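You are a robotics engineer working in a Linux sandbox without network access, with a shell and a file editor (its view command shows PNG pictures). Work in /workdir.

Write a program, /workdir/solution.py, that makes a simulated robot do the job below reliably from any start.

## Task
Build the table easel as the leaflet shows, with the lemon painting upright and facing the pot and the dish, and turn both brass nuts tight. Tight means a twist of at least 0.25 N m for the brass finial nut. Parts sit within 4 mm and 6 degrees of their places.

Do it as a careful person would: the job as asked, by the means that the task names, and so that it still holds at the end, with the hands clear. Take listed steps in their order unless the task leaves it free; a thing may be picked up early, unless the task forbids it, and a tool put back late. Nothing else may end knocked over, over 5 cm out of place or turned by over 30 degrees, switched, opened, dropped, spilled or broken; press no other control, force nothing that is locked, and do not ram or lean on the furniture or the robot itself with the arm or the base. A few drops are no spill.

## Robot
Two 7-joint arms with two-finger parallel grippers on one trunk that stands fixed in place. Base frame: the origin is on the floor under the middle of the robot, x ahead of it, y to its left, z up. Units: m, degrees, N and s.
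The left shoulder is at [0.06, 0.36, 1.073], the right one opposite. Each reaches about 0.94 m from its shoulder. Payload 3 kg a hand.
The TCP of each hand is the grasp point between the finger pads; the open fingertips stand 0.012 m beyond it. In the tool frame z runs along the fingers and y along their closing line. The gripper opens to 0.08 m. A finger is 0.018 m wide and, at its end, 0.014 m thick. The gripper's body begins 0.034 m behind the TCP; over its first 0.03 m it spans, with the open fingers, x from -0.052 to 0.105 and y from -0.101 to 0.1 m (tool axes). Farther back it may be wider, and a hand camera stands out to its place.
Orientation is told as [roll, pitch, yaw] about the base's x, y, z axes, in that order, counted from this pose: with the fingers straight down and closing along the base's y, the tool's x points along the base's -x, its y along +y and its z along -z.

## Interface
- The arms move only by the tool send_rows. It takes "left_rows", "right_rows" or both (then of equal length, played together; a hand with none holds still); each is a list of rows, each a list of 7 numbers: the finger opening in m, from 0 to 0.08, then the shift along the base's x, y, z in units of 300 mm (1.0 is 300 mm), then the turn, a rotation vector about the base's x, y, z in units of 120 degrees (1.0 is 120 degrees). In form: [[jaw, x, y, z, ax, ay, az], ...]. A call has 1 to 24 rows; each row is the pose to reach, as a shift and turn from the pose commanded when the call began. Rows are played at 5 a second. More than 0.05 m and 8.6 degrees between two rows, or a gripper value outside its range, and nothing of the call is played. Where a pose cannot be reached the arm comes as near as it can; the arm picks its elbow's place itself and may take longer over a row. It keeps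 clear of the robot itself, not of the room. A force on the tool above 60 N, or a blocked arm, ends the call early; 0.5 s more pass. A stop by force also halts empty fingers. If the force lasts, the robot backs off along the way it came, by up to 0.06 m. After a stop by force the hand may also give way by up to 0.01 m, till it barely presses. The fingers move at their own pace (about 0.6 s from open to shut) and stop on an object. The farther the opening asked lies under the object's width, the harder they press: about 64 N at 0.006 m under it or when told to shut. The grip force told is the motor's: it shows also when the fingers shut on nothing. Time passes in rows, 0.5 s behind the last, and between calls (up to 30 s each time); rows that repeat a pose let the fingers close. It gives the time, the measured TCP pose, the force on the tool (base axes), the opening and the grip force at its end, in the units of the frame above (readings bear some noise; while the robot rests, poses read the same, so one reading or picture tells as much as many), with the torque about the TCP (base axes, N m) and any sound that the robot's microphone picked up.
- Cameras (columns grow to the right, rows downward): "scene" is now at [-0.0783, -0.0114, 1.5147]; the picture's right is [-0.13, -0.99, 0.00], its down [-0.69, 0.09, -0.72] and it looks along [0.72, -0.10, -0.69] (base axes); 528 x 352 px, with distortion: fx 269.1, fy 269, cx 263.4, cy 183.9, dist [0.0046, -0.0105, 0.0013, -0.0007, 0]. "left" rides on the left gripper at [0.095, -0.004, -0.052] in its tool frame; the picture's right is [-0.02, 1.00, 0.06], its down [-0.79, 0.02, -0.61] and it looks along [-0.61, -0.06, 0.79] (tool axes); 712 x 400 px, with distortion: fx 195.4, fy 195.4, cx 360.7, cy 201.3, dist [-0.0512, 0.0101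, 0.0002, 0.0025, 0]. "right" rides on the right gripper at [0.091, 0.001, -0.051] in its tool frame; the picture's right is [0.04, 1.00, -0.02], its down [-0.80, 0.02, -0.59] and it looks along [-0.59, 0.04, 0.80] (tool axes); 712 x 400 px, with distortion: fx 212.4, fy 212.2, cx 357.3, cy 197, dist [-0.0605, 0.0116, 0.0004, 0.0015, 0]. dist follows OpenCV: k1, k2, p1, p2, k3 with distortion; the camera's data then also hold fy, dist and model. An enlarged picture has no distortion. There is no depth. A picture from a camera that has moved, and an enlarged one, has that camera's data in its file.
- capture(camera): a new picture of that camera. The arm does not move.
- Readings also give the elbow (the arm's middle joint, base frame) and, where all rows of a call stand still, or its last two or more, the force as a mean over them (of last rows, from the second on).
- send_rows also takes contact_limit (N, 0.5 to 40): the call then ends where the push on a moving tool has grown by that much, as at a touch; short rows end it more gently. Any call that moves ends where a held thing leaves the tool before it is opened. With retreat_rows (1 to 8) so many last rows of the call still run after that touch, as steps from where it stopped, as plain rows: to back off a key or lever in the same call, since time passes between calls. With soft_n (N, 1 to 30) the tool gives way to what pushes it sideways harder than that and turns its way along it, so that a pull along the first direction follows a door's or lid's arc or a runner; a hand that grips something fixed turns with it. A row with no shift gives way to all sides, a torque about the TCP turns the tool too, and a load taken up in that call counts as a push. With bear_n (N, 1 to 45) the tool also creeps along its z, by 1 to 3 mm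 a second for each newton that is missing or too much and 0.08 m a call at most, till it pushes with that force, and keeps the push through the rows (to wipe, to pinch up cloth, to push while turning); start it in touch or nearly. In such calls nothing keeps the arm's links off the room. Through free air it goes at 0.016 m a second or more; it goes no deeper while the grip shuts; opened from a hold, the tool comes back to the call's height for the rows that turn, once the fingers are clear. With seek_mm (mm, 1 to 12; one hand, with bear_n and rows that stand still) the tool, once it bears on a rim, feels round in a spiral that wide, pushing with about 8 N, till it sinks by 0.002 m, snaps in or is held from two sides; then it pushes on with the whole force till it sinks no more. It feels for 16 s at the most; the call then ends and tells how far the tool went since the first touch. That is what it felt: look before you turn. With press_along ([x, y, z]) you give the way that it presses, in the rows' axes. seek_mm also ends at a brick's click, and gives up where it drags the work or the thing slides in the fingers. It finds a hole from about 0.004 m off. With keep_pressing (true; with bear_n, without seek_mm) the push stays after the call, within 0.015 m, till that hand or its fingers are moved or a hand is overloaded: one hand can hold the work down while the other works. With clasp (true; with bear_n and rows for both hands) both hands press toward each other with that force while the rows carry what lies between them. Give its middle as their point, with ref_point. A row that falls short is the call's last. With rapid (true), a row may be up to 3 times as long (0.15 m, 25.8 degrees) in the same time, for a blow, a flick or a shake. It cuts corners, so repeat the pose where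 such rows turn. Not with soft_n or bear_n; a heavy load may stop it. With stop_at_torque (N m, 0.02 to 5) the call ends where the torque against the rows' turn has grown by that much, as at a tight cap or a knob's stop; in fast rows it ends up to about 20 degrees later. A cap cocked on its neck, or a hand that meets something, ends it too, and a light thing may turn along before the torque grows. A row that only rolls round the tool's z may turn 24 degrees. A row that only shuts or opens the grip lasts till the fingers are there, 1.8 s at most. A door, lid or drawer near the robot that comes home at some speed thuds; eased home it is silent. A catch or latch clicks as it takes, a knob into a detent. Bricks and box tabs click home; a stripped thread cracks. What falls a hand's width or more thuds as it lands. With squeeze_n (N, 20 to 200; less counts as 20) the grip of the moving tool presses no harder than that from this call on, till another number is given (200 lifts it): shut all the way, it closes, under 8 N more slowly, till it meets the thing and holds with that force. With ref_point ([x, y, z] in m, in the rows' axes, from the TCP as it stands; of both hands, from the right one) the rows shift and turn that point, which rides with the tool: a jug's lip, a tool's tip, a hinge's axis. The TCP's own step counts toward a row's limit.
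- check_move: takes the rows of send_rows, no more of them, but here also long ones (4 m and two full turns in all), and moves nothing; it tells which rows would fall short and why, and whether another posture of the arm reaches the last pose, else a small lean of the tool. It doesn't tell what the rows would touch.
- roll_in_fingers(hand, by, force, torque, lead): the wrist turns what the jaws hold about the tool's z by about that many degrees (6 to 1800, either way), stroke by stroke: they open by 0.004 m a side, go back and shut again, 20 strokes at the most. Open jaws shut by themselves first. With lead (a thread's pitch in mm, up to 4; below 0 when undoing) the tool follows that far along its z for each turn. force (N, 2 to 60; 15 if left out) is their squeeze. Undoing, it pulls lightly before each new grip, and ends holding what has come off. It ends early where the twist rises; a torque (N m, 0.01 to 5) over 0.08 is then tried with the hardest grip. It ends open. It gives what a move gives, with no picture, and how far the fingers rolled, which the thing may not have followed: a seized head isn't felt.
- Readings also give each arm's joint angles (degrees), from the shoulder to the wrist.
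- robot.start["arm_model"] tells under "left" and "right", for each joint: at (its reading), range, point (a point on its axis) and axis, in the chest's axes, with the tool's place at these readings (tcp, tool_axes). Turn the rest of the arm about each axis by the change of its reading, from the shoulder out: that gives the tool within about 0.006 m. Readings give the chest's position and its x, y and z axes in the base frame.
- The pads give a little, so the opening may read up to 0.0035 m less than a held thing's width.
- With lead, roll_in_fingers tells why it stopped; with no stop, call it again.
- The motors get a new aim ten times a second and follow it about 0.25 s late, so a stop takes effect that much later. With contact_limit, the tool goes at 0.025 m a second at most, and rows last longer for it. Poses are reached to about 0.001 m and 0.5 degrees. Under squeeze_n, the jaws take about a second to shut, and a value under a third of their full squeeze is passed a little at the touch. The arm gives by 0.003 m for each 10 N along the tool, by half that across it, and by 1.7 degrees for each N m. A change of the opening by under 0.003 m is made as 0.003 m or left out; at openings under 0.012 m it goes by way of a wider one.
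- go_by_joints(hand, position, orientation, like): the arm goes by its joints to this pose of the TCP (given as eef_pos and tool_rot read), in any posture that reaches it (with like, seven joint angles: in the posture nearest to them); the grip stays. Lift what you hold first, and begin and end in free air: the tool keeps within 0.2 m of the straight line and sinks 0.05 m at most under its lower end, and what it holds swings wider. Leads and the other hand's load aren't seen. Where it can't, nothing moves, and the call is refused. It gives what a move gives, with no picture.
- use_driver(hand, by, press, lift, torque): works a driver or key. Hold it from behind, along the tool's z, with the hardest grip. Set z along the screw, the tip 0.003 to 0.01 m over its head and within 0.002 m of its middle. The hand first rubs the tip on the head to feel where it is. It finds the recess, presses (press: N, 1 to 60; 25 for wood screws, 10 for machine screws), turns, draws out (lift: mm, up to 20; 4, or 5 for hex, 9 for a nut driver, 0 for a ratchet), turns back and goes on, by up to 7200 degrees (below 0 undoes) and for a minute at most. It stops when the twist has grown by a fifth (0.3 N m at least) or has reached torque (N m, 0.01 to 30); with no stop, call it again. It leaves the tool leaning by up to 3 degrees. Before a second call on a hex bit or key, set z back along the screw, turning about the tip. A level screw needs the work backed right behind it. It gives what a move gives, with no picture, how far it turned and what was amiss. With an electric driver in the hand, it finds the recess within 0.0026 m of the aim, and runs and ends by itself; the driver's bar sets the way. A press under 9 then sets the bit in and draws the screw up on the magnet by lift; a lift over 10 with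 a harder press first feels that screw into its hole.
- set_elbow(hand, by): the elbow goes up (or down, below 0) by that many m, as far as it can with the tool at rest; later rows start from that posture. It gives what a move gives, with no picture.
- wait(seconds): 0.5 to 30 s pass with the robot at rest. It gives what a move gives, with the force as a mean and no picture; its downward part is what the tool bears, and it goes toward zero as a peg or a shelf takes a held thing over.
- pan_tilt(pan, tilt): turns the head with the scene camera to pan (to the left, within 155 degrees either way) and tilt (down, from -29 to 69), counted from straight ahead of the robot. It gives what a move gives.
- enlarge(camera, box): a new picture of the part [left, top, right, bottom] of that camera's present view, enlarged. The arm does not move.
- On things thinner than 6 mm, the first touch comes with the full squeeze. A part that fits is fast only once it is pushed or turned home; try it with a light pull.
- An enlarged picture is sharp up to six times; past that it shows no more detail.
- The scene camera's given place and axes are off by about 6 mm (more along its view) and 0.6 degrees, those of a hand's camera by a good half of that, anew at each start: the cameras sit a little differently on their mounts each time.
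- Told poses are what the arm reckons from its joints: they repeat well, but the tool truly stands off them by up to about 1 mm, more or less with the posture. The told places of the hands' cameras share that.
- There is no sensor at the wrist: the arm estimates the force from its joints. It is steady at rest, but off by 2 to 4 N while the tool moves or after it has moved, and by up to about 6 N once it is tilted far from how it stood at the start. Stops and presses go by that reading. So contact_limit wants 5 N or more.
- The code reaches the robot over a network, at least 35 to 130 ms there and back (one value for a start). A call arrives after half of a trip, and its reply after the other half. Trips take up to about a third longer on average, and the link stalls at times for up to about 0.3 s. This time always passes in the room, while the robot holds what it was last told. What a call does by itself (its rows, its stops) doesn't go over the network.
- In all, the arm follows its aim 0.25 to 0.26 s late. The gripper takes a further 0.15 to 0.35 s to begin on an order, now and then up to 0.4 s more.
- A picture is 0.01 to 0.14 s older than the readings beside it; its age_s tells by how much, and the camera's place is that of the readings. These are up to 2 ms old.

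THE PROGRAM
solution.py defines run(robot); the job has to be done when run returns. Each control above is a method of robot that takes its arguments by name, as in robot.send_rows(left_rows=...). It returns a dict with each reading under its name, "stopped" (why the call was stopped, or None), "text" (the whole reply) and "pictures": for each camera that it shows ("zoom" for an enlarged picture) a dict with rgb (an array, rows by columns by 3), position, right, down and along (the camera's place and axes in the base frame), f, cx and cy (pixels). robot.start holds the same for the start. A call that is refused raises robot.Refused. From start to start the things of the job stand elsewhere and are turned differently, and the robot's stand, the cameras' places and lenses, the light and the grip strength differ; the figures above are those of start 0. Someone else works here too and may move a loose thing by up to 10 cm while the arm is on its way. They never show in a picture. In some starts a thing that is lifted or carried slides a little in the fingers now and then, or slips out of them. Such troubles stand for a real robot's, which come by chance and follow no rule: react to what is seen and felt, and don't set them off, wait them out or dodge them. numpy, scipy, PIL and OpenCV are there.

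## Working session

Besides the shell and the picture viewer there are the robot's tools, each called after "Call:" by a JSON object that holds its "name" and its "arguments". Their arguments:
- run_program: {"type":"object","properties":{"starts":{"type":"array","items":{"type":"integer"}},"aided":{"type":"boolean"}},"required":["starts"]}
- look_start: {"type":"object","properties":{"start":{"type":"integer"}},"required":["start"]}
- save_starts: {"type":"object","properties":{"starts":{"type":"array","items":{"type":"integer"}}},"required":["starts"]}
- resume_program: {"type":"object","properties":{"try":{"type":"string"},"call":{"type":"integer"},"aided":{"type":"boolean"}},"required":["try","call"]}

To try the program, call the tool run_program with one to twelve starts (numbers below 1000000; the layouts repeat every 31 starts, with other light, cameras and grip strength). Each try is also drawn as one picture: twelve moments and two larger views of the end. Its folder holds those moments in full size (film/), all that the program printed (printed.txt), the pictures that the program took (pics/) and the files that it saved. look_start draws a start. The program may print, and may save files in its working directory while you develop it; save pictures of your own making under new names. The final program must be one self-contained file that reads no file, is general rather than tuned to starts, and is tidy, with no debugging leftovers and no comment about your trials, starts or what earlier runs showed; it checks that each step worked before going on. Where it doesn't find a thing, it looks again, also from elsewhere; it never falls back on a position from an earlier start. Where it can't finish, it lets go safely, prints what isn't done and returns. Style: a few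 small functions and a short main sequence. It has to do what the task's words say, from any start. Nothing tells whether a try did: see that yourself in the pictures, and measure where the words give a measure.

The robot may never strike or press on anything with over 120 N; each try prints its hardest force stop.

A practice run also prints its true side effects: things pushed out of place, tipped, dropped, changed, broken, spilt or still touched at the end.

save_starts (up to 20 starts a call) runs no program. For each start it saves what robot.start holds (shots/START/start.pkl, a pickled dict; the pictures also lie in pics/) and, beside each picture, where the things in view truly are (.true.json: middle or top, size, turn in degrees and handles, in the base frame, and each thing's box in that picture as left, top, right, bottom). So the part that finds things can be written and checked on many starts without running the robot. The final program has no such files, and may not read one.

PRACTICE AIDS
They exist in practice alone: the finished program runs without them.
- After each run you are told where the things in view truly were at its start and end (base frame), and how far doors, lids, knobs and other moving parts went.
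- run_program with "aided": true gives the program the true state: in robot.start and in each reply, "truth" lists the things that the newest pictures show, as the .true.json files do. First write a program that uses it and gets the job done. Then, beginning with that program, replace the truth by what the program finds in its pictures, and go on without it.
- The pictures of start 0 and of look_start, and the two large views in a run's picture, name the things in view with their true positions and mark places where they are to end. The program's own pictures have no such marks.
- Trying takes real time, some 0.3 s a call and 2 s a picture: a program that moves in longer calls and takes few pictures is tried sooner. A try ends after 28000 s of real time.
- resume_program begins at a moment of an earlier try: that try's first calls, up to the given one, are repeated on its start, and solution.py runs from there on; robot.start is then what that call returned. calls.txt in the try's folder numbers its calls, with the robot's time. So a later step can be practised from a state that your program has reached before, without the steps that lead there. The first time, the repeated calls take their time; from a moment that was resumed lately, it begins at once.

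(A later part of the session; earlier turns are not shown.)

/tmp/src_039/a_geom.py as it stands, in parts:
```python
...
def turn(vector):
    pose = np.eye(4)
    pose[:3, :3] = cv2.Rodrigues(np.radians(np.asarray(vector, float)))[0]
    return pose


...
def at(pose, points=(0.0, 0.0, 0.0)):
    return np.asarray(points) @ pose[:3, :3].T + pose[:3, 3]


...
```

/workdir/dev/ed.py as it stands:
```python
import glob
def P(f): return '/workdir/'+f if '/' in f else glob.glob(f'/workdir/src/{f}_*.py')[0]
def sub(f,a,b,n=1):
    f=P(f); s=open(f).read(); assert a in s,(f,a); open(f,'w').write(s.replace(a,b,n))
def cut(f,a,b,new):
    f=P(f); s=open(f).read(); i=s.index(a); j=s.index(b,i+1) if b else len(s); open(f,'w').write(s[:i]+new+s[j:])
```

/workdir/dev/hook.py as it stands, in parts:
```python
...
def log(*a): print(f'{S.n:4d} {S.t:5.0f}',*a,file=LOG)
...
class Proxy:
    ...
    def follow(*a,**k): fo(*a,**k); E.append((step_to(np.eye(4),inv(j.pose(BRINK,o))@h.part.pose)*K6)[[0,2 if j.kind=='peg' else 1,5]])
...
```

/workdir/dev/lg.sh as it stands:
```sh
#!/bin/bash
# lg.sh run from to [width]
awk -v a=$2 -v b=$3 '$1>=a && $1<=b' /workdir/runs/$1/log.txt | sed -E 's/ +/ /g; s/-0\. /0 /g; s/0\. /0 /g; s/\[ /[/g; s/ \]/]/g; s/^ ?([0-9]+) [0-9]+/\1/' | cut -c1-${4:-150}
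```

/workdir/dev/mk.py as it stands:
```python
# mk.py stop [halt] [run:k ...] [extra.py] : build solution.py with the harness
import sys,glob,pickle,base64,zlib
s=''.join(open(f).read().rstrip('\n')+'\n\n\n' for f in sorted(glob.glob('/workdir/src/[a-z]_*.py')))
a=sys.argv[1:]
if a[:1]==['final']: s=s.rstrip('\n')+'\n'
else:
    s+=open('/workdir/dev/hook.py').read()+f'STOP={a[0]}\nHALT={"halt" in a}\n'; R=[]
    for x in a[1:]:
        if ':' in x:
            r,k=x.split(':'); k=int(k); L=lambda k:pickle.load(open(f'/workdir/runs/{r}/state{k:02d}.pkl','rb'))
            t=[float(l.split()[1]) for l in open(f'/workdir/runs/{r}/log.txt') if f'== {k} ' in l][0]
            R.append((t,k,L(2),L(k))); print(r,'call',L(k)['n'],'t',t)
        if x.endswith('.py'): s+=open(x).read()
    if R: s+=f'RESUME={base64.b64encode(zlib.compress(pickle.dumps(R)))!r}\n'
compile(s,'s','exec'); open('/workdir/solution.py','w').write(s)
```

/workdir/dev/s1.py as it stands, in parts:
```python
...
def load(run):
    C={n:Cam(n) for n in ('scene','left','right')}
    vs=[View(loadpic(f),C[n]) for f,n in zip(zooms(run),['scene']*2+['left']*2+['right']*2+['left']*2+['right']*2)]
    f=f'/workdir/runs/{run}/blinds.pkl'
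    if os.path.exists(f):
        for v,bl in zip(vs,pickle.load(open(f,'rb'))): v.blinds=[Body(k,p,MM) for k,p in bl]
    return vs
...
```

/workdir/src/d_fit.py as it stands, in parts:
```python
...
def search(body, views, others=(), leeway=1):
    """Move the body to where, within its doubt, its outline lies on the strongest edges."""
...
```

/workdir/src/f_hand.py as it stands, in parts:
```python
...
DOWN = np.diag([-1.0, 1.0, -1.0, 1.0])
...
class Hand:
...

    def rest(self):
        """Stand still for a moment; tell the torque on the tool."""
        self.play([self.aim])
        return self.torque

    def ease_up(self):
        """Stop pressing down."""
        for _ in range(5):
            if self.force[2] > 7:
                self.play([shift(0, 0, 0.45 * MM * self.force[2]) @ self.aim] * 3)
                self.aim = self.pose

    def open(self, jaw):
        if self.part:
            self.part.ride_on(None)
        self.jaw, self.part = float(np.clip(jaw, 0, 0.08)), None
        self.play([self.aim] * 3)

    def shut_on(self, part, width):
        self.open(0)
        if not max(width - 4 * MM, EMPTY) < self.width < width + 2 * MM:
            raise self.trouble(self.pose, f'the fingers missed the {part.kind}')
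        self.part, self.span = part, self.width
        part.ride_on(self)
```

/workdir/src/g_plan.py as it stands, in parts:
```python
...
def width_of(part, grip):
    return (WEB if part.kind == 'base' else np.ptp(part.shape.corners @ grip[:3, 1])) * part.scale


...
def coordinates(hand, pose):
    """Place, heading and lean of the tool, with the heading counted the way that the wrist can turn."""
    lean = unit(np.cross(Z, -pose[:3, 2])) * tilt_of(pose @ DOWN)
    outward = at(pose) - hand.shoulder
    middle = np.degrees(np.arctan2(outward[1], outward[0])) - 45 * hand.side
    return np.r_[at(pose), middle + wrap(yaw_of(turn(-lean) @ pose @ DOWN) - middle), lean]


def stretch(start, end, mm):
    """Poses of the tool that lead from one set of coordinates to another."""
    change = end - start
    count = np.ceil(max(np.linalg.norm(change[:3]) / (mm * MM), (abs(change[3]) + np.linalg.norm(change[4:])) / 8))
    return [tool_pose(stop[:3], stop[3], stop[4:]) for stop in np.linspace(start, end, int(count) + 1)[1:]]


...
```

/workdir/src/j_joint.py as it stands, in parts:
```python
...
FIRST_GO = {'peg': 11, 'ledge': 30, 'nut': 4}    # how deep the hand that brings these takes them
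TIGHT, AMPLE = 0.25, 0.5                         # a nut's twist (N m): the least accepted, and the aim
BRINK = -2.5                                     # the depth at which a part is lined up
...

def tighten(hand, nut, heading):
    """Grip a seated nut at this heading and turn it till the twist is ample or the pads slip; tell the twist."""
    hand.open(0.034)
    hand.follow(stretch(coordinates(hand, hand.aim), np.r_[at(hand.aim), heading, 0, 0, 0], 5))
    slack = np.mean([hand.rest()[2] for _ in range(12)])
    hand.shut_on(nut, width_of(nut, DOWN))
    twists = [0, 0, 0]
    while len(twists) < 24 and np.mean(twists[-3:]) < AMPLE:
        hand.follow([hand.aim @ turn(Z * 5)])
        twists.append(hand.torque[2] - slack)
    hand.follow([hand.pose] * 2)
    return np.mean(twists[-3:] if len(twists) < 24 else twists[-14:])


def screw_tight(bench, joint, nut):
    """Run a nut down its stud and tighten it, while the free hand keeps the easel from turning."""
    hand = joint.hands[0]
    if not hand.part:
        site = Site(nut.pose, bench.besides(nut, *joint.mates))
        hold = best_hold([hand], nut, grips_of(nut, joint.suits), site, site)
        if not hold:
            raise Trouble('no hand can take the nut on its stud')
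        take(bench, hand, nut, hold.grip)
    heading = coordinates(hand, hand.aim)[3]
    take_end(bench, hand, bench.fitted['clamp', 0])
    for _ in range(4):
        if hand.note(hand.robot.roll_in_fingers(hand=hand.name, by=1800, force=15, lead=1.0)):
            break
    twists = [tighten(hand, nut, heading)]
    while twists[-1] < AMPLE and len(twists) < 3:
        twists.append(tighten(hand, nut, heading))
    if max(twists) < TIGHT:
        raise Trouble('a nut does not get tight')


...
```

```bash
cd /workdir && dev/lg.sh 043_start129 0 999 230; echo; dev/lg.sh 044_start125 0 999 130
```

```text
2 {'name': 'brass finial nut', 'centre': [0.667, 0.085, 0.948], 'size': [0.023, 0.022, 0.012], 'yaw': -175.0, 'tilt': 0, 'foot_top_z': [0.941, 0.954]} -139.8
15 base 0.02±0.01
29 after back 0.01±0.01
42 after fwd -0.08±0.01
55 fwd 50 0.07±0.01
68 fwd 100 -0.00±0.01
82 after back -0.01±0.01
88 waits [-0.01, -0.01, 0.0, 0.0, -0.01, -0.01]
98 shut 34.4 0.02±0.01 -175.0
105 step -51.1 0.14 0.09±0.02 -176.0
112 step -52.5 0.1 0.08±0.02 -176.0
119 step -54.2 0.18 0.15±0.01 -176.0
126 step -55.5 0.12 0.09±0.00 -177.0
133 step -57.0 0.08 0.09±0.00 -177.0
140 step -58.6 0.08 0.07±0.01 -177.0
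147 step -60.3 0.09 0.07±0.01 -176.0
154 step -61.7 0.09 0.09±0.01 -176.0
161 step -63.2 0.04 0.04±0.01 -176.0
168 step -65.0 0.06 0.06±0.01 -176.0
175 step -66.1 0.02 0.01±0.01 -176.0
182 step -67.6 0.08 0.05±0.00 -177.0
189 step -68.9 0.13 0.08±0.01 -177.0
196 step -70.2 0.16 0.11±0.03 -178.0
203 step -71.9 0.25 0.16±0.03 -178.0
210 step -73.2 0.19 0.08±0.03 -179.0
217 step -74.6 0.23 0.10±0.04 -180.0
224 step -76.1 0.35 0.13±0.06 179.0
234 held 0.02±0.01 179.0
248 open -0.06±0.01 179.0
268 fast24 None 0.1 0.08±0.02 open -0.05±0.01 179.0
288 mid8 None 0.11 0.05±0.01 open -0.08±0.01 178.0
309 slow2 None 0.04 0.01±0.01 open -0.06±0.01 177.0
332 slow1 None -0.02 -0.06±0.01 open -0.03±0.01 174.0
336 > send_rows stopped in row 2 (left hand): the torque grew by the amount asked
337 stopat 0.2 stopped in row 2 (left hand): the torque grew by the amount asked; the commanded pose is now the measured one -50.7 0.0 174.0
341 > send_rows stopped in row 3 (left hand): the torque grew by the amount asked
342 stopat 0.3 stopped in row 3 (left hand): the torque grew by the amount asked; the commanded pose is now the measured one -51.7 -0.06 174.0
346 > send_rows stopped in row 3 (left hand): the torque grew by the amount asked
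347 stopat 0.4 stopped in row 3 (left hand): the torque grew by the amount asked; the commanded pose is now the measured one -52.3 -0.06 174.0
352 stopat 0.5 None -97.4 0.3 172.0
355 > roll_in_fingers fingers rolled: 2.0 | strokes: 2 | stopped: the twist at the wrist rose to the torque asked for
356 roll 172.0
370 base 0.07±0.01
377 undo -117.1 -0.06 -0.06±0.01 173.0
383 undo -114.0 -0.22 -0.12±0.04 174.0
389 undo -111.5 -0.35 -0.17±0.06 174.0
395 undo -108.6 -0.36 -0.18±0.07 175.0
401 undo -105.7 -0.32 -0.17±0.05 176.0
407 undo -102.4 -0.37 -0.24±0.04 177.0
413 undo -99.4 -0.33 -0.18±0.05 178.0
419 undo -96.4 -0.25 -0.13±0.04 178.0
425 undo -93.3 -0.26 -0.15±0.04 179.0
431 undo -90.1 -0.18 -0.09±0.03 179.0
437 undo -87.2 -0.11 -0.04±0.02 180.0
443 undo -84.2 -0.12 -0.07±0.01 180.0
449 undo -81.0 -0.02 0.01±0.01 180.0
455 undo -77.9 -0.11 -0.10±0.01 180.0
461 undo -74.8 -0.05 -0.04±0.01 180.0
467 undo -72.2 -0.27 -0.16±0.04 -180.0

2 {'name': 'brass finial nut', 'centre': [0.689, 0.043, 0.951], 'size': [0.023, 0.022, 0.013], 'yaw': -100.0, 'tilt': 0, 'foot_top
15 base -0.06±0.01
29 after back -0.11±0.01
42 after fwd -0.08±0.01
55 fwd 50 -0.04±0.00
68 fwd 100 -0.04±0.00
82 after back -0.16±0.01
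88 waits [-0.15, -0.16, -0.15, -0.16, -0.15, -0.15]
98 shut 64.4 -0.15±0.01 -100.0
105 step -51.1 0.2 0.05±0.05 -102.0
112 step -52.0 0.36 0.09±0.08 -103.0
119 step -53.3 0.47 0.15±0.10 -104.0
126 step -54.8 0.43 0.12±0.08 -105.0
133 step -56.6 0.48 0.13±0.09 -107.0
140 step -57.9 0.36 0.10±0.08 -108.0
147 step -59.2 0.47 0.13±0.10 -110.0
154 step -60.7 0.51 0.15±0.11 -111.0
161 step -62.3 0.5 0.13±0.10 -113.0
168 step -63.8 0.5 0.16±0.10 -114.0
175 step -65.3 0.53 0.19±0.10 -115.0
182 step -66.9 0.59 0.20±0.10 -117.0
189 step -68.3 0.59 0.21±0.10 -118.0
196 step -69.8 0.44 0.18±0.09 -120.0
203 step -71.2 0.46 0.18±0.09 -121.0
210 step -72.7 0.6 0.22±0.12 -123.0
217 step -74.4 0.51 0.18±0.09 -124.0
224 step -75.8 0.52 0.20±0.09 -125.0
234 held 0.02±0.01 -125.0
248 open -0.18±0.01 -125.0
262 base -0.13±0.01
269 undo -118.4 -0.72 -0.39±0.10 -122.0
275 undo -115.5 -0.81 -0.40±0.11 -119.0
281 undo -112.5 -0.85 -0.47±0.11 -116.0
287 undo -109.2 -0.77 -0.43±0.11 -113.0
293 undo -106.2 -0.68 -0.35±0.10 -110.0
299 undo -103.1 -0.62 -0.31±0.10 -107.0
305 undo -100.2 -0.65 -0.36±0.10 -104.0
311 undo -97.2 -0.65 -0.46±0.09 -101.0
317 undo -94.2 -0.67 -0.39±0.08 -98.0
323 undo -90.9 -0.63 -0.42±0.07 -95.0
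329 undo -87.8 -0.49 -0.30±0.06 -92.0
335 undo -84.6 -0.55 -0.36±0.06 -89.0
341 undo -81.8 -0.46 -0.26±0.07 -86.0
347 undo -78.6 -0.41 -0.25±0.05 -83.0
353 undo -75.5 -0.3 -0.19±0.04 -80.0
359 undo -72.4 -0.22 -0.10±0.04 -76.0
```

```bash
cd /workdir/dev && python - <<'E'
import pickle,glob,re,numpy as np
def arms(run):
    f=open(f'{run}/arm.pkl','rb'); A={}
    while True:
        try: n,o=pickle.load(f); A[n]=o
        except EOFError: return A
for run in sorted(glob.glob('/workdir/runs/04[0-2]_*')):
    try: A=arms(run)
    except Exception: continue
    L=open(run+'/log.txt').read().split('\n'); out=[]
    for i,l in enumerate(L):
        m=re.search(r'at about ([\d.]+)',l)
        if m: out.append('R'+m[1])
        if ' TIGHT' in l and 'grip' in L[i-1]:
            a=int(L[i-1].split()[0]); b=int(l.split()[0]); h=L[i-1].split()[3]; g=L[i-1].split()[-1]
            s=A[a-1][h+'_torque'][2]; t=[A[n][h+'_torque'][2]-s for n in range(a+1,b-1) if n in A]
            if t: out.append(f'{max(t):.2f}/{len(t)}')
    if out: print(run[-12:],g,*out)
E
```

```text
042_start125 65.1 R0.62 0.68/3 R0.40 0.66/3
042_start126 48.0 R0.68 0.79/3 R0.47 0.70/3
042_start129 34.4 R0.39 0.45/21 0.37/21 0.46/21 R0.43 0.37/21 0.40/21 0.54/21 R0.41 0.42/21 0.43/21 0.20/21 R0.41 0.52/21 0.37/21 0.33/21 R0.41 0.33/21 0.46/21 0.35/21 R0.43 0.42/21 0.54/21 0.42/21
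```

```bash
cd /workdir/dev && python - <<'E'
from ed import *
sub('j','''TIGHT, AMPLE = 0.25, 0.5                         # a nut's twist (N m): the least accepted, and the aim''','''TIGHT, AMPLE = 0.3, 0.55                         # a nut's twist as read (N m): the least accepted, and the aim''')
cut('j','def tighten(','def screw_tight(','''def tighten(hand, nut, heading):
    """Grip a seated nut at this heading and turn it till the twist is ample or the pads slip; tell the greatest twist."""
    hand.open(0.034)
    hand.follow(stretch(coordinates(hand, hand.aim), np.r_[at(hand.aim), heading, 0, 0, 0], 5))
    slack, twists = hand.torque[2], [0]
    hand.shut_on(nut, width_of(nut, DOWN))
    while len(twists) < 22 and twists[-1] < AMPLE:
        hand.follow([hand.aim @ turn(Z * 4)])
        twists.append(hand.torque[2] - slack)
    hand.follow([hand.pose] * 2)
    return max(twists)


''')
cut('f','    def rest(self):','    def ease_up(','')
E
grep -n "rest(" ../src/*; sed -n '/^def tighten/,/^def screw_tight/p' ../src/j_joint.py; python mk.py 99
```

```text
def tighten(hand, nut, heading):
    """Grip a seated nut at this heading and turn it till the twist is ample or the pads slip; tell the greatest twist."""
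    hand.open(0.034)
    hand.follow(stretch(coordinates(hand, hand.aim), np.r_[at(hand.aim), heading, 0, 0, 0], 5))
    slack, twists = hand.torque[2], [0]
    hand.shut_on(nut, width_of(nut, DOWN))
    while len(twists) < 22 and twists[-1] < AMPLE:
        hand.follow([hand.aim @ turn(Z * 4)])
        twists.append(hand.torque[2] - slack)
    hand.follow([hand.pose] * 2)
    return max(twists)


def screw_tight(bench, joint, nut):
```

Call:
{"name": "run_program", "arguments": {"starts": [136,137,138,139,140,141,142,143,144,145,146,147], "aided": true}}

```text
start 136: the program ran to its end; ended at 2006 s after 1165 calls; force stops 0; side effects: none; picture: runs/045_start136/film.png
truly, at the start (base frame, m): easel base middle [0.814, 0.088, 0.745], turned -69.0 degrees; easel upright middle [0.817, -0.103, 0.843], turned 172.0 degrees; easel brace middle [0.762, -0.096, 0.776], turned -98.0 degrees; ledge peg middle [0.604, -0.042, 0.737], turned -59.0 degrees; easel upright middle [0.81, -0.157, 0.843], turned 82.0 degrees; easel brace middle [0.755, -0.149, 0.776], turned -98.0 degrees; ledge peg middle [0.675, -0.124, 0.737], turned -69.0 degrees; easel ledge middle [0.763, 0.267, 0.74], turned 15.0 degrees; lemon painting middle [0.585, 0.288, 0.779], turned 116.0 degrees; dark clamp bar middle [0.723, 0.369, 0.74], turned -12.0 degrees; easel head rail middle [0.706, 0.473, 0.739], turned 28.0 degrees; blue water pot middle [0.714, -0.247, 0.752], turned -4.0 degrees; white paint dish middle [0.808, -0.281, 0.741], turned 18.0 degrees; brass finial nut middle [0.606, -0.147, 0.739], turned -65.0 degrees; brass finial nut middle [0.596, -0.187, 0.739], turned -98.0 degrees; slotted block middle [0.585, 0.288, 0.742], turned -64.0 degrees
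truly, at the end (base frame, m): easel base middle [0.815, 0.087, 0.745], turned -70.0 degrees; easel upright middle [0.862, 0.027, 0.842], turned -71.0 degrees; easel brace middle [0.895, 0.04, 0.772], turned -70.0 degrees; ledge peg middle [0.857, 0.026, 0.808], turned -71.0 degrees; easel upright middle [0.813, 0.163, 0.842], turned 109.0 degrees; easel brace middle [0.845, 0.175, 0.772], turned -70.0 degrees; ledge peg middle [0.808, 0.162, 0.808], turned -71.0 degrees; easel ledge middle [0.837, 0.096, 0.819], turned -70.0 degrees; lemon painting middle [0.837, 0.096, 0.859], turned -70.0 degrees; dark clamp bar middle [0.838, 0.096, 0.904], turned -70.0 degrees; easel head rail middle [0.837, 0.095, 0.933], turned -69.0 degrees; blue water pot middle [0.75, 0.098, 0.771], turned -10.0 degrees; white paint dish middle [0.772, 0.041, 0.761], turned 8.0 degrees; brass finial nut middle [0.862, 0.027, 0.945], turned 38.0 degrees; brass finial nut middle [0.813, 0.164, 0.945], turned -81.0 degrees; slotted block middle [0.585, 0.288, 0.742], turned -64.0 degrees

start 137: the program ran to its end; ended at 1846 s after 1096 calls; force stops 0; side effects: none; picture: runs/045_start137/film.png
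truly, at the start (base frame, m): easel base middle [0.767, -0.083, 0.749], turned -95.0 degrees; easel upright middle [0.885, -0.239, 0.848], turned 86.0 degrees; easel brace middle [0.829, -0.236, 0.781], turned -94.0 degrees; ledge peg middle [0.575, -0.355, 0.741], turned -166.0 degrees; easel upright middle [0.882, -0.294, 0.848], turned 86.0 degrees; easel brace middle [0.825, -0.29, 0.781], turned -94.0 degrees; ledge peg middle [0.607, -0.228, 0.741], turned -66.0 degrees; easel ledge middle [0.82, 0.182, 0.745], turned 7.0 degrees; lemon painting middle [0.623, 0.232, 0.784], turned 87.0 degrees; dark clamp bar middle [0.74, 0.084, 0.744], turned -13.0 degrees; easel head rail middle [0.781, 0.261, 0.743], turned -1.0 degrees; blue water pot middle [0.696, -0.297, 0.756], turned -25.0 degrees; white paint dish middle [0.835, -0.39, 0.746], turned 14.0 degrees; brass finial nut middle [0.68, -0.212, 0.743], turned -125.0 degrees; brass finial nut middle [0.609, -0.295, 0.743], turned -92.0 degrees; slotted block middle [0.623, 0.232, 0.747], turned -93.0 degrees
truly, at the end (base frame, m): easel base middle [0.767, -0.085, 0.749], turned -96.0 degrees; easel upright middle [0.784, -0.16, 0.848], turned -98.0 degrees; easel brace middle [0.819, -0.164, 0.777], turned -96.0 degrees; ledge peg middle [0.794, -0.015, 0.813], turned -98.0 degrees; easel upright middle [0.799, -0.015, 0.848], turned -98.0 degrees; easel brace middle [0.834, -0.019, 0.777], turned -96.0 degrees; ledge peg middle [0.779, -0.16, 0.813], turned -98.0 degrees; easel ledge middle [0.792, -0.088, 0.824], turned -96.0 degrees; lemon painting middle [0.792, -0.087, 0.864], turned -96.0 degrees; dark clamp bar middle [0.792, -0.088, 0.909], turned -96.0 degrees; easel head rail middle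 [0.791, -0.088, 0.939], turned -96.0 degrees; blue water pot middle [0.713, -0.046, 0.776], turned -50.0 degrees; white paint dish middle [0.707, -0.109, 0.765], turned 1.0 degrees; brass finial nut middle [0.799, -0.015, 0.951], turned -164.0 degrees; brass finial nut middle [0.784, -0.16, 0.951], turned -137.0 degrees

start 138: the program ran to its end; ended at 1261 s after 897 calls; force stops 0; side effects: none; picture: runs/045_start138/film.png
truly, at the start (base frame, m): easel base middle [0.782, 0.081, 0.76], turned -101.0 degrees; easel upright middle [0.827, -0.089, 0.859], turned 74.0 degrees; easel brace middle [0.773, -0.073, 0.792], turned -106.0 degrees; ledge peg middle [0.597, 0.008, 0.752], turned -129.0 degrees; easel upright middle [0.812, -0.141, 0.859], turned 74.0 degrees; easel brace middle [0.758, -0.125, 0.792], turned -106.0 degrees; ledge peg middle [0.574, -0.06, 0.752], turned -141.0 degrees; easel ledge middle [0.761, 0.319, 0.755], turned 172.0 degrees; lemon painting middle [0.568, 0.26, 0.794], turned 85.0 degrees; dark clamp bar middle [0.742, 0.257, 0.755], turned -180.0 degrees; easel head rail middle [0.676, 0.416, 0.754], turned 31.0 degrees; blue water pot middle [0.676, -0.222, 0.767], turned 9.0 degrees; white paint dish middle [0.822, -0.294, 0.756], turned 6.0 degrees; brass finial nut middle [0.604, -0.247, 0.754], turned -57.0 degrees; brass finial nut middle [0.607, -0.157, 0.754], turned -71.0 degrees; slotted block middle [0.568, 0.26, 0.757], turned -95.0 degrees
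truly, at the end (base frame, m): easel base middle [0.651, -0.024, 0.76], turned -103.0 degrees; easel upright middle [0.658, -0.1, 0.859], turned -103.0 degrees; easel brace middle [0.692, -0.109, 0.788], turned -103.0 degrees; ledge peg middle [0.686, 0.043, 0.824], turned -104.0 degrees; easel upright middle [0.691, 0.042, 0.859], turned 77.0 degrees; easel brace middle [0.726, 0.034, 0.788], turned -103.0 degrees; ledge peg middle [0.652, -0.099, 0.823], turned -103.0 degrees; easel ledge middle [0.675, -0.03, 0.835], turned 77.0 degrees; lemon painting middle [0.568, 0.26, 0.794], turned 85.0 degrees; dark clamp bar middle [0.742, 0.257, 0.755], turned -180.0 degrees; easel head rail middle [0.676, 0.416, 0.754], turned 31.0 degrees; blue water pot middle [0.677, -0.224, 0.767], turned 9.0 degrees; white paint dish middle [0.822, -0.294, 0.756], turned 6.0 degrees; brass finial nut middle [0.604, -0.247, 0.754], turned -57.0 degrees; brass finial nut middle [0.581, -0.319, 0.754], turned -160.0 degrees; slotted block middle [0.568, 0.26, 0.757], turned -95.0 degrees
Stopped: no ledge is to be seen. Not done: ledge, painting, clamp, rail, nut, nut, dish, pot

start 139: the program ran to its end; ended at 1881 s after 1110 calls; force stops 1, the hardest at 60 N; side effects: none; picture: runs/045_start139/film.png
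truly, at the start (base frame, m): easel base middle [0.743, -0.064, 0.745], turned -95.0 degrees; easel upright middle [0.771, -0.252, 0.844], turned 61.0 degrees; easel brace middle [0.721, -0.225, 0.776], turned -119.0 degrees; ledge peg middle [0.576, -0.117, 0.736], turned -105.0 degrees; easel upright middle [0.744, -0.3, 0.844], turned 61.0 degrees; easel brace middle [0.694, -0.273, 0.776], turned -119.0 degrees; ledge peg middle [0.862, -0.332, 0.736], turned 5.0 degrees; easel ledge middle [0.799, 0.107, 0.74], turned -1.0 degrees; lemon painting middle [0.653, 0.194, 0.779], turned 114.0 degrees; dark clamp bar middle [0.797, 0.194, 0.739], turned -12.0 degrees; easel head rail middle [0.785, 0.288, 0.738], turned -19.0 degrees; blue water pot middle [0.696, -0.351, 0.752], turned -29.0 degrees; white paint dish middle [0.571, -0.385, 0.741], turned 41.0 degrees; brass finial nut middle [0.535, -0.246, 0.738], turned -78.0 degrees; brass finial nut middle [0.59, -0.222, 0.738], turned -75.0 degrees; parts block middle [0.728, -0.26, 0.747], turned -119.0 degrees
truly, at the end (base frame, m): easel base middle [0.743, -0.064, 0.745], turned -95.0 degrees; easel upright middle [0.762, -0.14, 0.844], turned 84.0 degrees; easel brace middle [0.797, -0.143, 0.772], turned -95.0 degrees; ledge peg middle [0.769, 0.008, 0.808], turned -96.0 degrees; easel upright middle [0.774, 0.008, 0.844], turned 84.0 degrees; easel brace middle [0.81, 0.004, 0.772], turned -95.0 degrees; ledge peg middle [0.756, -0.139, 0.808], turned -96.0 degrees; easel ledge middle [0.768, -0.066, 0.82], turned -95.0 degrees; lemon painting middle [0.768, -0.067, 0.86], turned -95.0 degrees; dark clamp bar middle [0.768, -0.066, 0.906], turned -95.0 degrees; easel head rail middle [0.768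, -0.066, 0.936], turned -94.0 degrees; blue water pot middle [0.688, -0.025, 0.771], turned -55.0 degrees; white paint dish middle [0.683, -0.088, 0.76], turned 38.0 degrees; brass finial nut middle [0.774, 0.008, 0.949], turned -131.0 degrees; brass finial nut middle [0.762, -0.14, 0.949], turned 128.0 degrees

start 140: the program ran to its end; ended at 2077 s after 1268 calls; force stops 0; side effects: none; picture: runs/045_start140/film.png
truly, at the start (base frame, m): easel base middle [0.741, -0.103, 0.742], turned -115.0 degrees; easel upright middle [0.811, -0.299, 0.837], turned 169.0 degrees; easel brace middle [0.758, -0.291, 0.772], turned -99.0 degrees; ledge peg middle [0.595, -0.099, 0.734], turned -140.0 degrees; easel upright middle [0.803, -0.351, 0.837], turned 81.0 degrees; easel brace middle [0.75, -0.342, 0.772], turned -99.0 degrees; ledge peg middle [0.56, -0.313, 0.734], turned -6.0 degrees; easel ledge middle [0.777, 0.08, 0.738], turned -8.0 degrees; lemon painting middle [0.631, 0.183, 0.775], turned 68.0 degrees; dark clamp bar middle [0.842, 0.128, 0.737], turned -15.0 degrees; easel head rail middle [0.791, 0.222, 0.736], turned 8.0 degrees; blue water pot middle [0.652, -0.344, 0.749], turned -15.0 degrees; white paint dish middle [0.571, -0.177, 0.739], turned 6.0 degrees; brass finial nut middle [0.881, -0.337, 0.736], turned -105.0 degrees; brass finial nut middle [0.579, -0.361, 0.736], turned -107.0 degrees; slotted block middle [0.631, 0.183, 0.74], turned -112.0 degrees
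truly, at the end (base frame, m): easel base middle [0.743, -0.104, 0.742], turned -114.0 degrees; easel upright middle [0.735, -0.177, 0.837], turned -116.0 degrees; easel brace middle [0.766, -0.191, 0.768], turned -114.0 degrees; ledge peg middle [0.73, -0.175, 0.803], turned -116.0 degrees; easel upright middle [0.793, -0.05, 0.837], turned 64.0 degrees; easel brace middle [0.824, -0.064, 0.768], turned -115.0 degrees; ledge peg middle [0.788, -0.047, 0.803], turned -116.0 degrees; easel ledge middle [0.764, -0.113, 0.814], turned -115.0 degrees; lemon painting middle [0.764, -0.114, 0.852], turned -115.0 degrees; dark clamp bar middle [0.764, -0.113, 0.896], turned -114.0 degrees; easel head rail middle [0.765, -0.113, 0.924], turned -114.0 degrees; blue water pot middle [0.705, -0.052, 0.768], turned -70.0 degrees; white paint dish middle [0.681, -0.106, 0.757], turned -52.0 degrees; brass finial nut middle [0.735, -0.177, 0.936], turned -100.0 degrees; brass finial nut middle [0.793, -0.05, 0.936], turned -92.0 degrees

start 141: the program ran to its end; ended at 2056 s after 1294 calls; force stops 0; side effects: none; picture: runs/045_start141/film.png
truly, at the start (base frame, m): easel base middle [0.768, -0.022, 0.761], turned -106.0 degrees; easel upright middle [0.814, -0.233, 0.86], turned 89.0 degrees; easel brace middle [0.757, -0.231, 0.792], turned -91.0 degrees; ledge peg middle [0.652, -0.403, 0.752], turned 24.0 degrees; easel upright middle [0.813, -0.287, 0.86], turned 89.0 degrees; easel brace middle [0.756, -0.286, 0.792], turned -91.0 degrees; ledge peg middle [0.668, -0.181, 0.752], turned -110.0 degrees; easel ledge middle [0.793, 0.135, 0.756], turned -15.0 degrees; lemon painting middle [0.633, 0.224, 0.795], turned 91.0 degrees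; dark clamp bar middle [0.828, 0.197, 0.755], turned -26.0 degrees; easel head rail middle [0.785, 0.281, 0.754], turned -5.0 degrees; blue water pot middle [0.685, -0.358, 0.768], turned -20.0 degrees; white paint dish middle [0.831, -0.367, 0.757], turned -30.0 degrees; brass finial nut middle [0.568, -0.339, 0.754], turned -106.0 degrees; brass finial nut middle [0.615, -0.116, 0.754], turned -64.0 degrees; slotted block middle [0.633, 0.224, 0.758], turned -89.0 degrees
truly, at the end (base frame, m): easel base middle [0.769, -0.024, 0.761], turned -107.0 degrees; easel upright middle [0.772, -0.101, 0.86], turned -108.0 degrees; easel brace middle [0.806, -0.112, 0.788], turned -107.0 degrees; ledge peg middle [0.766, -0.1, 0.824], turned -108.0 degrees; easel upright middle [0.814, 0.04, 0.86], turned 72.0 degrees; easel brace middle [0.848, 0.03, 0.788], turned -106.0 degrees; ledge peg middle [0.808, 0.042, 0.824], turned -108.0 degrees; easel ledge middle [0.793, -0.031, 0.836], turned -107.0 degrees; lemon painting middle [0.793, -0.03, 0.876], turned -106.0 degrees; dark clamp bar middle [0.793, -0.031, 0.922], turned -107.0 degrees; easel head rail middle [0.793, -0.031, 0.951], turned -106.0 degrees; blue water pot middle [0.724, 0.025, 0.787], turned -57.0 degrees; white paint dish middle [0.705, -0.035, 0.777], turned -46.0 degrees; brass finial nut middle [0.772, -0.102, 0.964], turned 71.0 degrees; brass finial nut middle [0.814, 0.04, 0.964], turned 32.0 degrees; slotted block middle [0.633, 0.224, 0.758], turned -89.0 degrees

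start 142: the program ran to its end; ended at 1984 s after 1277 calls; force stops 0; side effects: none; picture: runs/045_start142/film.png
truly, at the start (base frame, m): easel base middle [0.73, 0.016, 0.743], turned -79.0 degrees; easel upright middle [0.888, -0.171, 0.84], turned 92.0 degrees; easel brace middle [0.832, -0.173, 0.773], turned -88.0 degrees; ledge peg middle [0.732, -0.138, 0.734], turned -89.0 degrees; easel upright middle [0.89, -0.224, 0.84], turned 92.0 degrees; easel brace middle [0.834, -0.227, 0.773], turned -88.0 degrees; ledge peg middle [0.601, -0.258, 0.734], turned 171.0 degrees; easel ledge middle [0.772, 0.272, 0.738], turned -179.0 degrees; lemon painting middle [0.613, 0.334, 0.776], turned 76.0 degrees; dark clamp bar middle [0.765, 0.175, 0.737], turned 166.0 degrees; easel head rail middle [0.785, 0.332, 0.736], turned -2.0 degrees; blue water pot middle [0.746, -0.245, 0.749], turned 14.0 degrees; white paint dish middle [0.82, -0.307, 0.739], turned -12.0 degrees; brass finial nut middle [0.598, -0.17, 0.736], turned -112.0 degrees; brass finial nut middle [0.659, -0.309, 0.736], turned -110.0 degrees; slotted block middle [0.613, 0.334, 0.74], turned -104.0 degrees
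truly, at the end (base frame, m): easel base middle [0.729, 0.014, 0.743], turned -79.0 degrees; easel upright middle [0.74, 0.089, 0.84], turned 99.0 degrees; easel brace middle [0.774, 0.095, 0.77], turned -79.0 degrees; ledge peg middle [0.734, 0.088, 0.805], turned -81.0 degrees; easel upright middle [0.766, -0.052, 0.84], turned -81.0 degrees; easel brace middle [0.8, -0.046, 0.77], turned -79.0 degrees; ledge peg middle [0.761, -0.053, 0.805], turned -81.0 degrees; easel ledge middle [0.753, 0.018, 0.816], turned 101.0 degrees; lemon painting middle [0.753, 0.019, 0.856], turned -79.0 degrees; dark clamp bar middle [0.753, 0.018, 0.9], turned 101.0 degrees; easel head rail middle [0.753, 0.019, 0.929], turned -79.0 degrees; blue water pot middle [0.667, 0.035, 0.769], turned -1.0 degrees; white paint dish middle [0.679, -0.026, 0.758], turned -22.0 degrees; brass finial nut middle [0.74, 0.089, 0.942], turned -155.0 degrees; brass finial nut middle [0.766, -0.052, 0.942], turned -147.0 degrees; slotted block middle [0.613, 0.334, 0.74], turned -104.0 degrees

start 143: the program ran to its end; ended at 2375 s after 1431 calls; force stops 0; side effects: none; picture: runs/045_start143/film.png
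truly, at the start (base frame, m): easel base middle [0.769, 0.075, 0.744], turned -67.0 degrees; easel upright middle [0.897, -0.098, 0.841], turned 84.0 degrees; easel brace middle [0.842, -0.092, 0.775], turned -96.0 degrees; ledge peg middle [0.611, -0.235, 0.736], turned -39.0 degrees; easel upright middle [0.892, -0.151, 0.841], turned 84.0 degrees; easel brace middle [0.836, -0.145, 0.775], turned -96.0 degrees; ledge peg middle [0.696, -0.112, 0.736], turned -80.0 degrees; easel ledge middle [0.795, 0.304, 0.739], turned 4.0 degrees; lemon painting middle [0.611, 0.389, 0.778], turned -62.0 degrees; dark clamp bar middle [0.695, 0.221, 0.739], turned 14.0 degrees; easel head rail middle [0.782, 0.418, 0.738], turned 37.0 degrees; blue water pot middle [0.718, -0.194, 0.751], turned 4.0 degrees; white paint dish middle [0.814, -0.228, 0.74], turned 15.0 degrees; brass finial nut middle [0.651, -0.18, 0.738], turned -110.0 degrees; brass finial nut middle [0.586, 0.02, 0.738], turned -137.0 degrees; slotted block middle [0.611, 0.389, 0.741], turned -62.0 degrees
truly, at the end (base frame, m): easel base middle [0.771, 0.073, 0.744], turned -68.0 degrees; easel upright middle [0.821, 0.015, 0.841], turned -70.0 degrees; easel brace middle [0.853, 0.029, 0.771], turned -68.0 degrees; ledge peg middle [0.761, 0.147, 0.806], turned -69.0 degrees; easel upright middle [0.766, 0.149, 0.841], turned -69.0 degrees; easel brace middle [0.798, 0.162, 0.771], turned -68.0 degrees; ledge peg middle [0.816, 0.014, 0.806], turned -70.0 degrees; easel ledge middle [0.794, 0.082, 0.818], turned -68.0 degrees; lemon painting middle [0.794, 0.081, 0.857], turned -68.0 degrees; dark clamp bar middle [0.793, 0.082, 0.902], turned -68.0 degrees; easel head rail middle [0.794, 0.082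, 0.931], turned -68.0 degrees; blue water pot middle [0.706, 0.082, 0.77], turned -4.0 degrees; white paint dish middle [0.729, 0.025, 0.759], turned 11.0 degrees; brass finial nut middle [0.821, 0.015, 0.943], turned 41.0 degrees; brass finial nut middle [0.766, 0.149, 0.943], turned 57.0 degrees; slotted block middle [0.611, 0.389, 0.741], turned -62.0 degrees

start 144: the program ran to its end; ended at 1898 s after 1152 calls; force stops 0; side effects: none; picture: runs/045_start144/film.png
truly, at the start (base frame, m): easel base middle [0.773, 0.061, 0.748], turned -88.0 degrees; easel upright middle [0.854, -0.105, 0.849], turned 96.0 degrees; easel brace middle [0.796, -0.111, 0.78], turned -84.0 degrees; ledge peg middle [0.722, -0.312, 0.74], turned -22.0 degrees; easel upright middle [0.86, -0.16, 0.849], turned 96.0 degrees; easel brace middle [0.803, -0.167, 0.78], turned -84.0 degrees; ledge peg middle [0.593, -0.162, 0.74], turned -86.0 degrees; easel ledge middle [0.757, 0.308, 0.743], turned -166.0 degrees; lemon painting middle [0.6, 0.355, 0.783], turned -76.0 degrees; dark clamp bar middle [0.725, 0.221, 0.743], turned -179.0 degrees; easel head rail middle [0.765, 0.387, 0.742], turned 4.0 degrees; blue water pot middle [0.687, -0.246, 0.755], turned -1.0 degrees; white paint dish middle [0.914, -0.244, 0.744], turned -43.0 degrees; brass finial nut middle [0.613, -0.224, 0.742], turned -75.0 degrees; brass finial nut middle [0.644, -0.11, 0.742], turned -119.0 degrees; slotted block middle [0.6, 0.355, 0.745], turned -76.0 degrees
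truly, at the end (base frame, m): easel base middle [0.774, 0.06, 0.748], turned -89.0 degrees; easel upright middle [0.797, 0.136, 0.849], turned -90.0 degrees; easel brace middle [0.837, -0.013, 0.776], turned -89.0 degrees; ledge peg middle [0.795, -0.014, 0.813], turned -90.0 degrees; easel upright middle [0.801, -0.014, 0.849], turned -90.0 degrees; easel brace middle [0.833, 0.137, 0.776], turned -89.0 degrees; ledge peg middle [0.792, 0.136, 0.813], turned -90.0 degrees; easel ledge middle [0.799, 0.061, 0.825], turned 91.0 degrees; lemon painting middle [0.8, 0.061, 0.866], turned -89.0 degrees; dark clamp bar middle [0.799, 0.061, 0.913], turned 91.0 degrees; easel head rail middle [0.8, 0.061, 0.943], turned -89.0 degrees; blue water pot middle [0.715, 0.093, 0.775], turned -30.0 degrees; white paint dish middle [0.716, 0.029, 0.764], turned -19.0 degrees; brass finial nut middle [0.801, -0.014, 0.956], turned 150.0 degrees; brass finial nut middle [0.797, 0.136, 0.956], turned 65.0 degrees; slotted block middle [0.6, 0.355, 0.745], turned -76.0 degrees

start 145: the program ran to its end; ended at 2141 s after 1429 calls; force stops 0; side effects: none; picture: runs/045_start145/film.png
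truly, at the start (base frame, m): easel base middle [0.685, -0.069, 0.751], turned -98.0 degrees; easel upright middle [0.844, -0.272, 0.845], turned 73.0 degrees; easel brace middle [0.792, -0.256, 0.781], turned -107.0 degrees; ledge peg middle [0.695, -0.254, 0.743], turned -116.0 degrees; easel upright middle [0.828, -0.322, 0.845], turned 72.0 degrees; easel brace middle [0.777, -0.306, 0.781], turned -107.0 degrees; ledge peg middle [0.532, -0.246, 0.743], turned -18.0 degrees; easel ledge middle [0.755, 0.105, 0.746], turned -17.0 degrees; lemon painting middle [0.644, 0.257, 0.783], turned 70.0 degrees; dark clamp bar middle [0.788, 0.152, 0.746], turned -15.0 degrees; easel head rail middle [0.791, 0.213, 0.745], turned -19.0 degrees; blue water pot middle [0.663, -0.328, 0.757], turned 0.0 degrees; white paint dish middle [0.77, -0.445, 0.747], turned -25.0 degrees; brass finial nut middle [0.594, -0.206, 0.745], turned -56.0 degrees; brass finial nut middle [0.585, -0.307, 0.745], turned -105.0 degrees; slotted block middle [0.644, 0.257, 0.748], turned -110.0 degrees
truly, at the end (base frame, m): easel base middle [0.686, -0.071, 0.751], turned -98.0 degrees; easel upright middle [0.699, -0.144, 0.845], turned -100.0 degrees; easel brace middle [0.732, -0.149, 0.777], turned -98.0 degrees; ledge peg middle [0.694, -0.143, 0.811], turned -100.0 degrees; easel upright middle [0.719, -0.005, 0.845], turned 80.0 degrees; easel brace middle [0.752, -0.01, 0.777], turned -98.0 degrees; ledge peg middle [0.714, -0.005, 0.811], turned -100.0 degrees; easel ledge middle [0.709, -0.075, 0.822], turned -98.0 degrees; lemon painting middle [0.71, -0.075, 0.861], turned -98.0 degrees; dark clamp bar middle [0.709, -0.074, 0.904], turned -98.0 degrees; easel head rail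 middle [0.71, -0.075, 0.932], turned -98.0 degrees; blue water pot middle [0.636, -0.032, 0.776], turned -39.0 degrees; white paint dish middle [0.628, -0.091, 0.766], turned -27.0 degrees; brass finial nut middle [0.719, -0.005, 0.944], turned -126.0 degrees; brass finial nut middle [0.699, -0.143, 0.944], turned -180.0 degrees

start 146: the program ran to its end; ended at 1866 s after 1105 calls; force stops 0; side effects: none; picture: runs/045_start146/film.png
truly, at the start (base frame, m): easel base middle [0.758, -0.006, 0.756], turned -105.0 degrees; easel upright middle [0.782, -0.184, 0.854], turned 98.0 degrees; easel brace middle [0.726, -0.192, 0.787], turned -82.0 degrees; ledge peg middle [0.621, -0.15, 0.748], turned -108.0 degrees; easel upright middle [0.79, -0.237, 0.854], turned 98.0 degrees; easel brace middle [0.734, -0.245, 0.787], turned -82.0 degrees; ledge peg middle [0.607, -0.26, 0.748], turned -89.0 degrees; easel ledge middle [0.787, 0.161, 0.752], turned -10.0 degrees; lemon painting middle [0.6, 0.265, 0.79], turned 73.0 degrees; dark clamp bar middle [0.811, 0.236, 0.751], turned -12.0 degrees; easel head rail middle [0.801, 0.306, 0.75], turned -25.0 degrees; blue water pot middle [0.714, -0.32, 0.763], turned 18.0 degrees; white paint dish middle [0.843, -0.318, 0.752], turned -23.0 degrees; brass finial nut middle [0.565, -0.213, 0.75], turned -70.0 degrees; brass finial nut middle [0.656, -0.377, 0.75], turned -62.0 degrees; parts block middle [0.754, -0.215, 0.758], turned -82.0 degrees
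truly, at the end (base frame, m): easel base middle [0.757, -0.008, 0.756], turned -106.0 degrees; easel upright middle [0.8, 0.055, 0.854], turned 72.0 degrees; easel brace middle [0.834, 0.046, 0.783], turned -106.0 degrees; ledge peg middle [0.795, 0.057, 0.819], turned -108.0 degrees; easel upright middle [0.76, -0.084, 0.854], turned 72.0 degrees; easel brace middle [0.794, -0.094, 0.783], turned -106.0 degrees; ledge peg middle [0.755, -0.082, 0.819], turned -108.0 degrees; easel ledge middle [0.781, -0.014, 0.831], turned -106.0 degrees; lemon painting middle [0.781, -0.015, 0.87], turned -106.0 degrees; dark clamp bar middle [0.781, -0.014, 0.915], turned -106.0 degrees; easel head rail middle [0.781, -0.014, 0.944], turned -106.0 degrees; blue water pot middle [0.711, 0.04, 0.782], turned -4.0 degrees; white paint dish middle [0.694, -0.019, 0.772], turned -53.0 degrees; brass finial nut middle [0.8, 0.055, 0.957], turned -138.0 degrees; brass finial nut middle [0.76, -0.084, 0.957], turned -139.0 degrees; slotted block middle [0.6, 0.265, 0.753], turned -107.0 degrees

start 147: the program ran to its end; ended at 1981 s after 1148 calls; force stops 0; side effects: none; picture: runs/045_start147/film.png
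truly, at the start (base frame, m): easel base middle [0.744, 0.03, 0.743], turned -108.0 degrees; easel upright middle [0.858, -0.154, 0.841], turned 88.0 degrees; easel brace middle [0.802, -0.152, 0.774], turned -92.0 degrees; ledge peg middle [0.685, -0.303, 0.734], turned 36.0 degrees; easel upright middle [0.857, -0.209, 0.841], turned 88.0 degrees; easel brace middle [0.8, -0.207, 0.774], turned -92.0 degrees; ledge peg middle [0.632, -0.189, 0.734], turned -61.0 degrees; easel ledge middle [0.745, 0.184, 0.738], turned -16.0 degrees; lemon painting middle [0.575, 0.212, 0.777], turned 91.0 degrees; dark clamp bar middle [0.77, 0.256, 0.738], turned -8.0 degrees; easel head rail middle [0.695, 0.34, 0.737], turned -3.0 degrees; blue water pot middle [0.718, -0.179, 0.75], turned -46.0 degrees; white paint dish middle [0.787, -0.343, 0.739], turned 38.0 degrees; brass finial nut middle [0.556, -0.013, 0.737], turned -90.0 degrees; brass finial nut middle [0.579, -0.349, 0.737], turned -109.0 degrees; slotted block middle [0.575, 0.212, 0.74], turned -89.0 degrees
truly, at the end (base frame, m): easel base middle [0.743, 0.029, 0.743], turned -109.0 degrees; easel upright middle [0.742, -0.048, 0.841], turned -111.0 degrees; easel brace middle [0.823, 0.079, 0.77], turned -109.0 degrees; ledge peg middle [0.785, 0.092, 0.806], turned -110.0 degrees; easel upright middle [0.79, 0.09, 0.841], turned -110.0 degrees; easel brace middle [0.776, -0.06, 0.77], turned -109.0 degrees; ledge peg middle [0.737, -0.046, 0.806], turned -111.0 degrees; easel ledge middle [0.766, 0.021, 0.818], turned -109.0 degrees; lemon painting middle [0.767, 0.02, 0.858], turned -109.0 degrees; dark clamp bar middle [0.766, 0.021, 0.903], turned -109.0 degrees; easel head rail middle [0.767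, 0.021, 0.933], turned -109.0 degrees; blue water pot middle [0.7, 0.079, 0.769], turned -94.0 degrees; white paint dish middle [0.679, 0.02, 0.758], turned -12.0 degrees; brass finial nut middle [0.79, 0.09, 0.945], turned 75.0 degrees; brass finial nut middle [0.742, -0.048, 0.945], turned -69.0 degrees
```

```bash
cd /workdir; cat dev/tr.sh; dev/tr.sh 045
```

```text
#!/bin/bash
# tr.sh NNN : troubles of a batch
for d in /workdir/runs/$1_*; do echo "## $(basename $d) $(tail -1 $d/log.txt | cut -c1-60)"; awk '/ == /{h=$4" "$5" "$6" "$7} /!!|review took/{s=$0; gsub(/; the commanded pose[^[]*/," ",s); gsub(/.run., |.attempt., |stopped in |TROUBLE |\x27/,"",s); gsub(/ +/," ",s); print (h!=p?"["h"]":"  ") substr(s,1,'${2:-170}'); p=h}' $d/log.txt; done
## 045_start136 1165  2006 END elb 0.4201 real 3033 cpu 105
[2 slide_base real 113] 127 187 !! the base is not where it should be [slide_base, take, measure]
   163 222 review took 10 new [] missing []
## 045_start137 1096  1846 END elb 0.3701 real 2965 cpu 89
## 045_start138  897  1261 END elb 0.4051 real 1508 cpu 113
[2 slide_base real 130] 125 174 !! left hand: the fingers missed the base [slide_base, take, close_in, shut_on]
   163 212 review took 10 new [] missing []
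[10 fit ledge 0] 787 1160 !! the ledge does not sit in its place [<module>, fit]
   801 1173 !! the right hand cannot hold the ledge [fit, hand_down, take_end, lend_hand]
   837 1204 review took 10 new [] missing [ledge]
   837 1204 !! no ledge is to be seen [fit, fetch]
   867 1232 review took 10 new [] missing [ledge]
   867 1232 !! no ledge is to be seen [fit, fetch]
[11 free_hands real 1476] 897 1261 review took 10 new [] missing [ledge]
## 045_start139 1110  1881 END elb 0.379 real 3550 cpu 87
## 045_start140 1268  2077 END elb 0.3841 real 3963 cpu 105
[15 fit nut 1]1003 1562 !! the nut slipped in the fingers [move, follow, play, note]
  1039 1595 review took 10 new [(nut, array([ 563.2, -194.8, 730.1]), 0)] missing []
## 045_start141 1294  2055 END elb 0.3769 real 3140 cpu 112
[2 slide_base real 89] 105 152 !! the base is not where it should be [slide_base, take, measure]
   141 187 review took 10 new [] missing []
   192 255 review took 10 new [(clamp, array([830.6, 198.2, 749.3]), 0), (nut, array([ 562.5, -258.4, 748.9]), 0), (peg, array([614.6, 210.4, 752.5]), 0)] missing []
[3 fit upright -1] 222 288 review took 10 new [] missing []
[6 fit brace 1] 421 522 review took 10 new [] missing []
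[7 slide_base real 675] 555 697 review took 10 new [(peg, array([ 655.2, -407.2, 752.7]), 0)] missing []
## 045_start142 1277  1984 END elb 0.379 real 3342 cpu 97
[11 fit painting 0] 733 1019 !! the painting slipped in the fingers [move, follow, play, note]
   769 1053 review took 10 new [(stand, array([611.9, 332.3, 731.1]), 0), (painting, array([611.9, 332.3, 735. ]), 0)] missing []
## 045_start143 1431  2375 END elb 0.387 real 3929 cpu 113
[6 fit brace 1] 417 559 review took 10 new [(nut, array([ 602.4, -320.1, 732.4]), 0), (peg, array([ 682.3, -280.5, 735.9]), 0)] missing []
[14 fit nut -1]1056 1627 !! the nut does not sit in its place [<module>, fit]
  1112 1725 !! the nut does not sit in its place [<module>, fit]
  1160 1819 !! the nut does not sit in its place [<module>, fit]
## 045_start144 1152  1898 END elb 0.3998 real 3109 cpu 104
[14 fit nut -1] 842 1195 !! the nut slipped in the fingers [travel, follow, play, note]
   879 1233 review took 10 new [(nut, array([559.6, 180.6, 736. ]), 0)] missing []
## 045_start145 1429  2141 END elb 0.376 real 4005 cpu 103
[10 fit ledge 0] 722 1003 !! the ledge does not sit in its place [<module>, fit]
## 045_start146 1105  1866 END elb 0.415 real 3181 cpu 93
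[9 fit peg 1] 544 746 !! left hand: out of reach [push_home, let_go, move, follow]
## 045_start147 1148  1980 END elb 0.3772 real 3388 cpu 101
[14 fit nut -1] 890 1249 review took 10 new [(nut, array([636.6, 140.5, 730.7]), 0)] missing []
```

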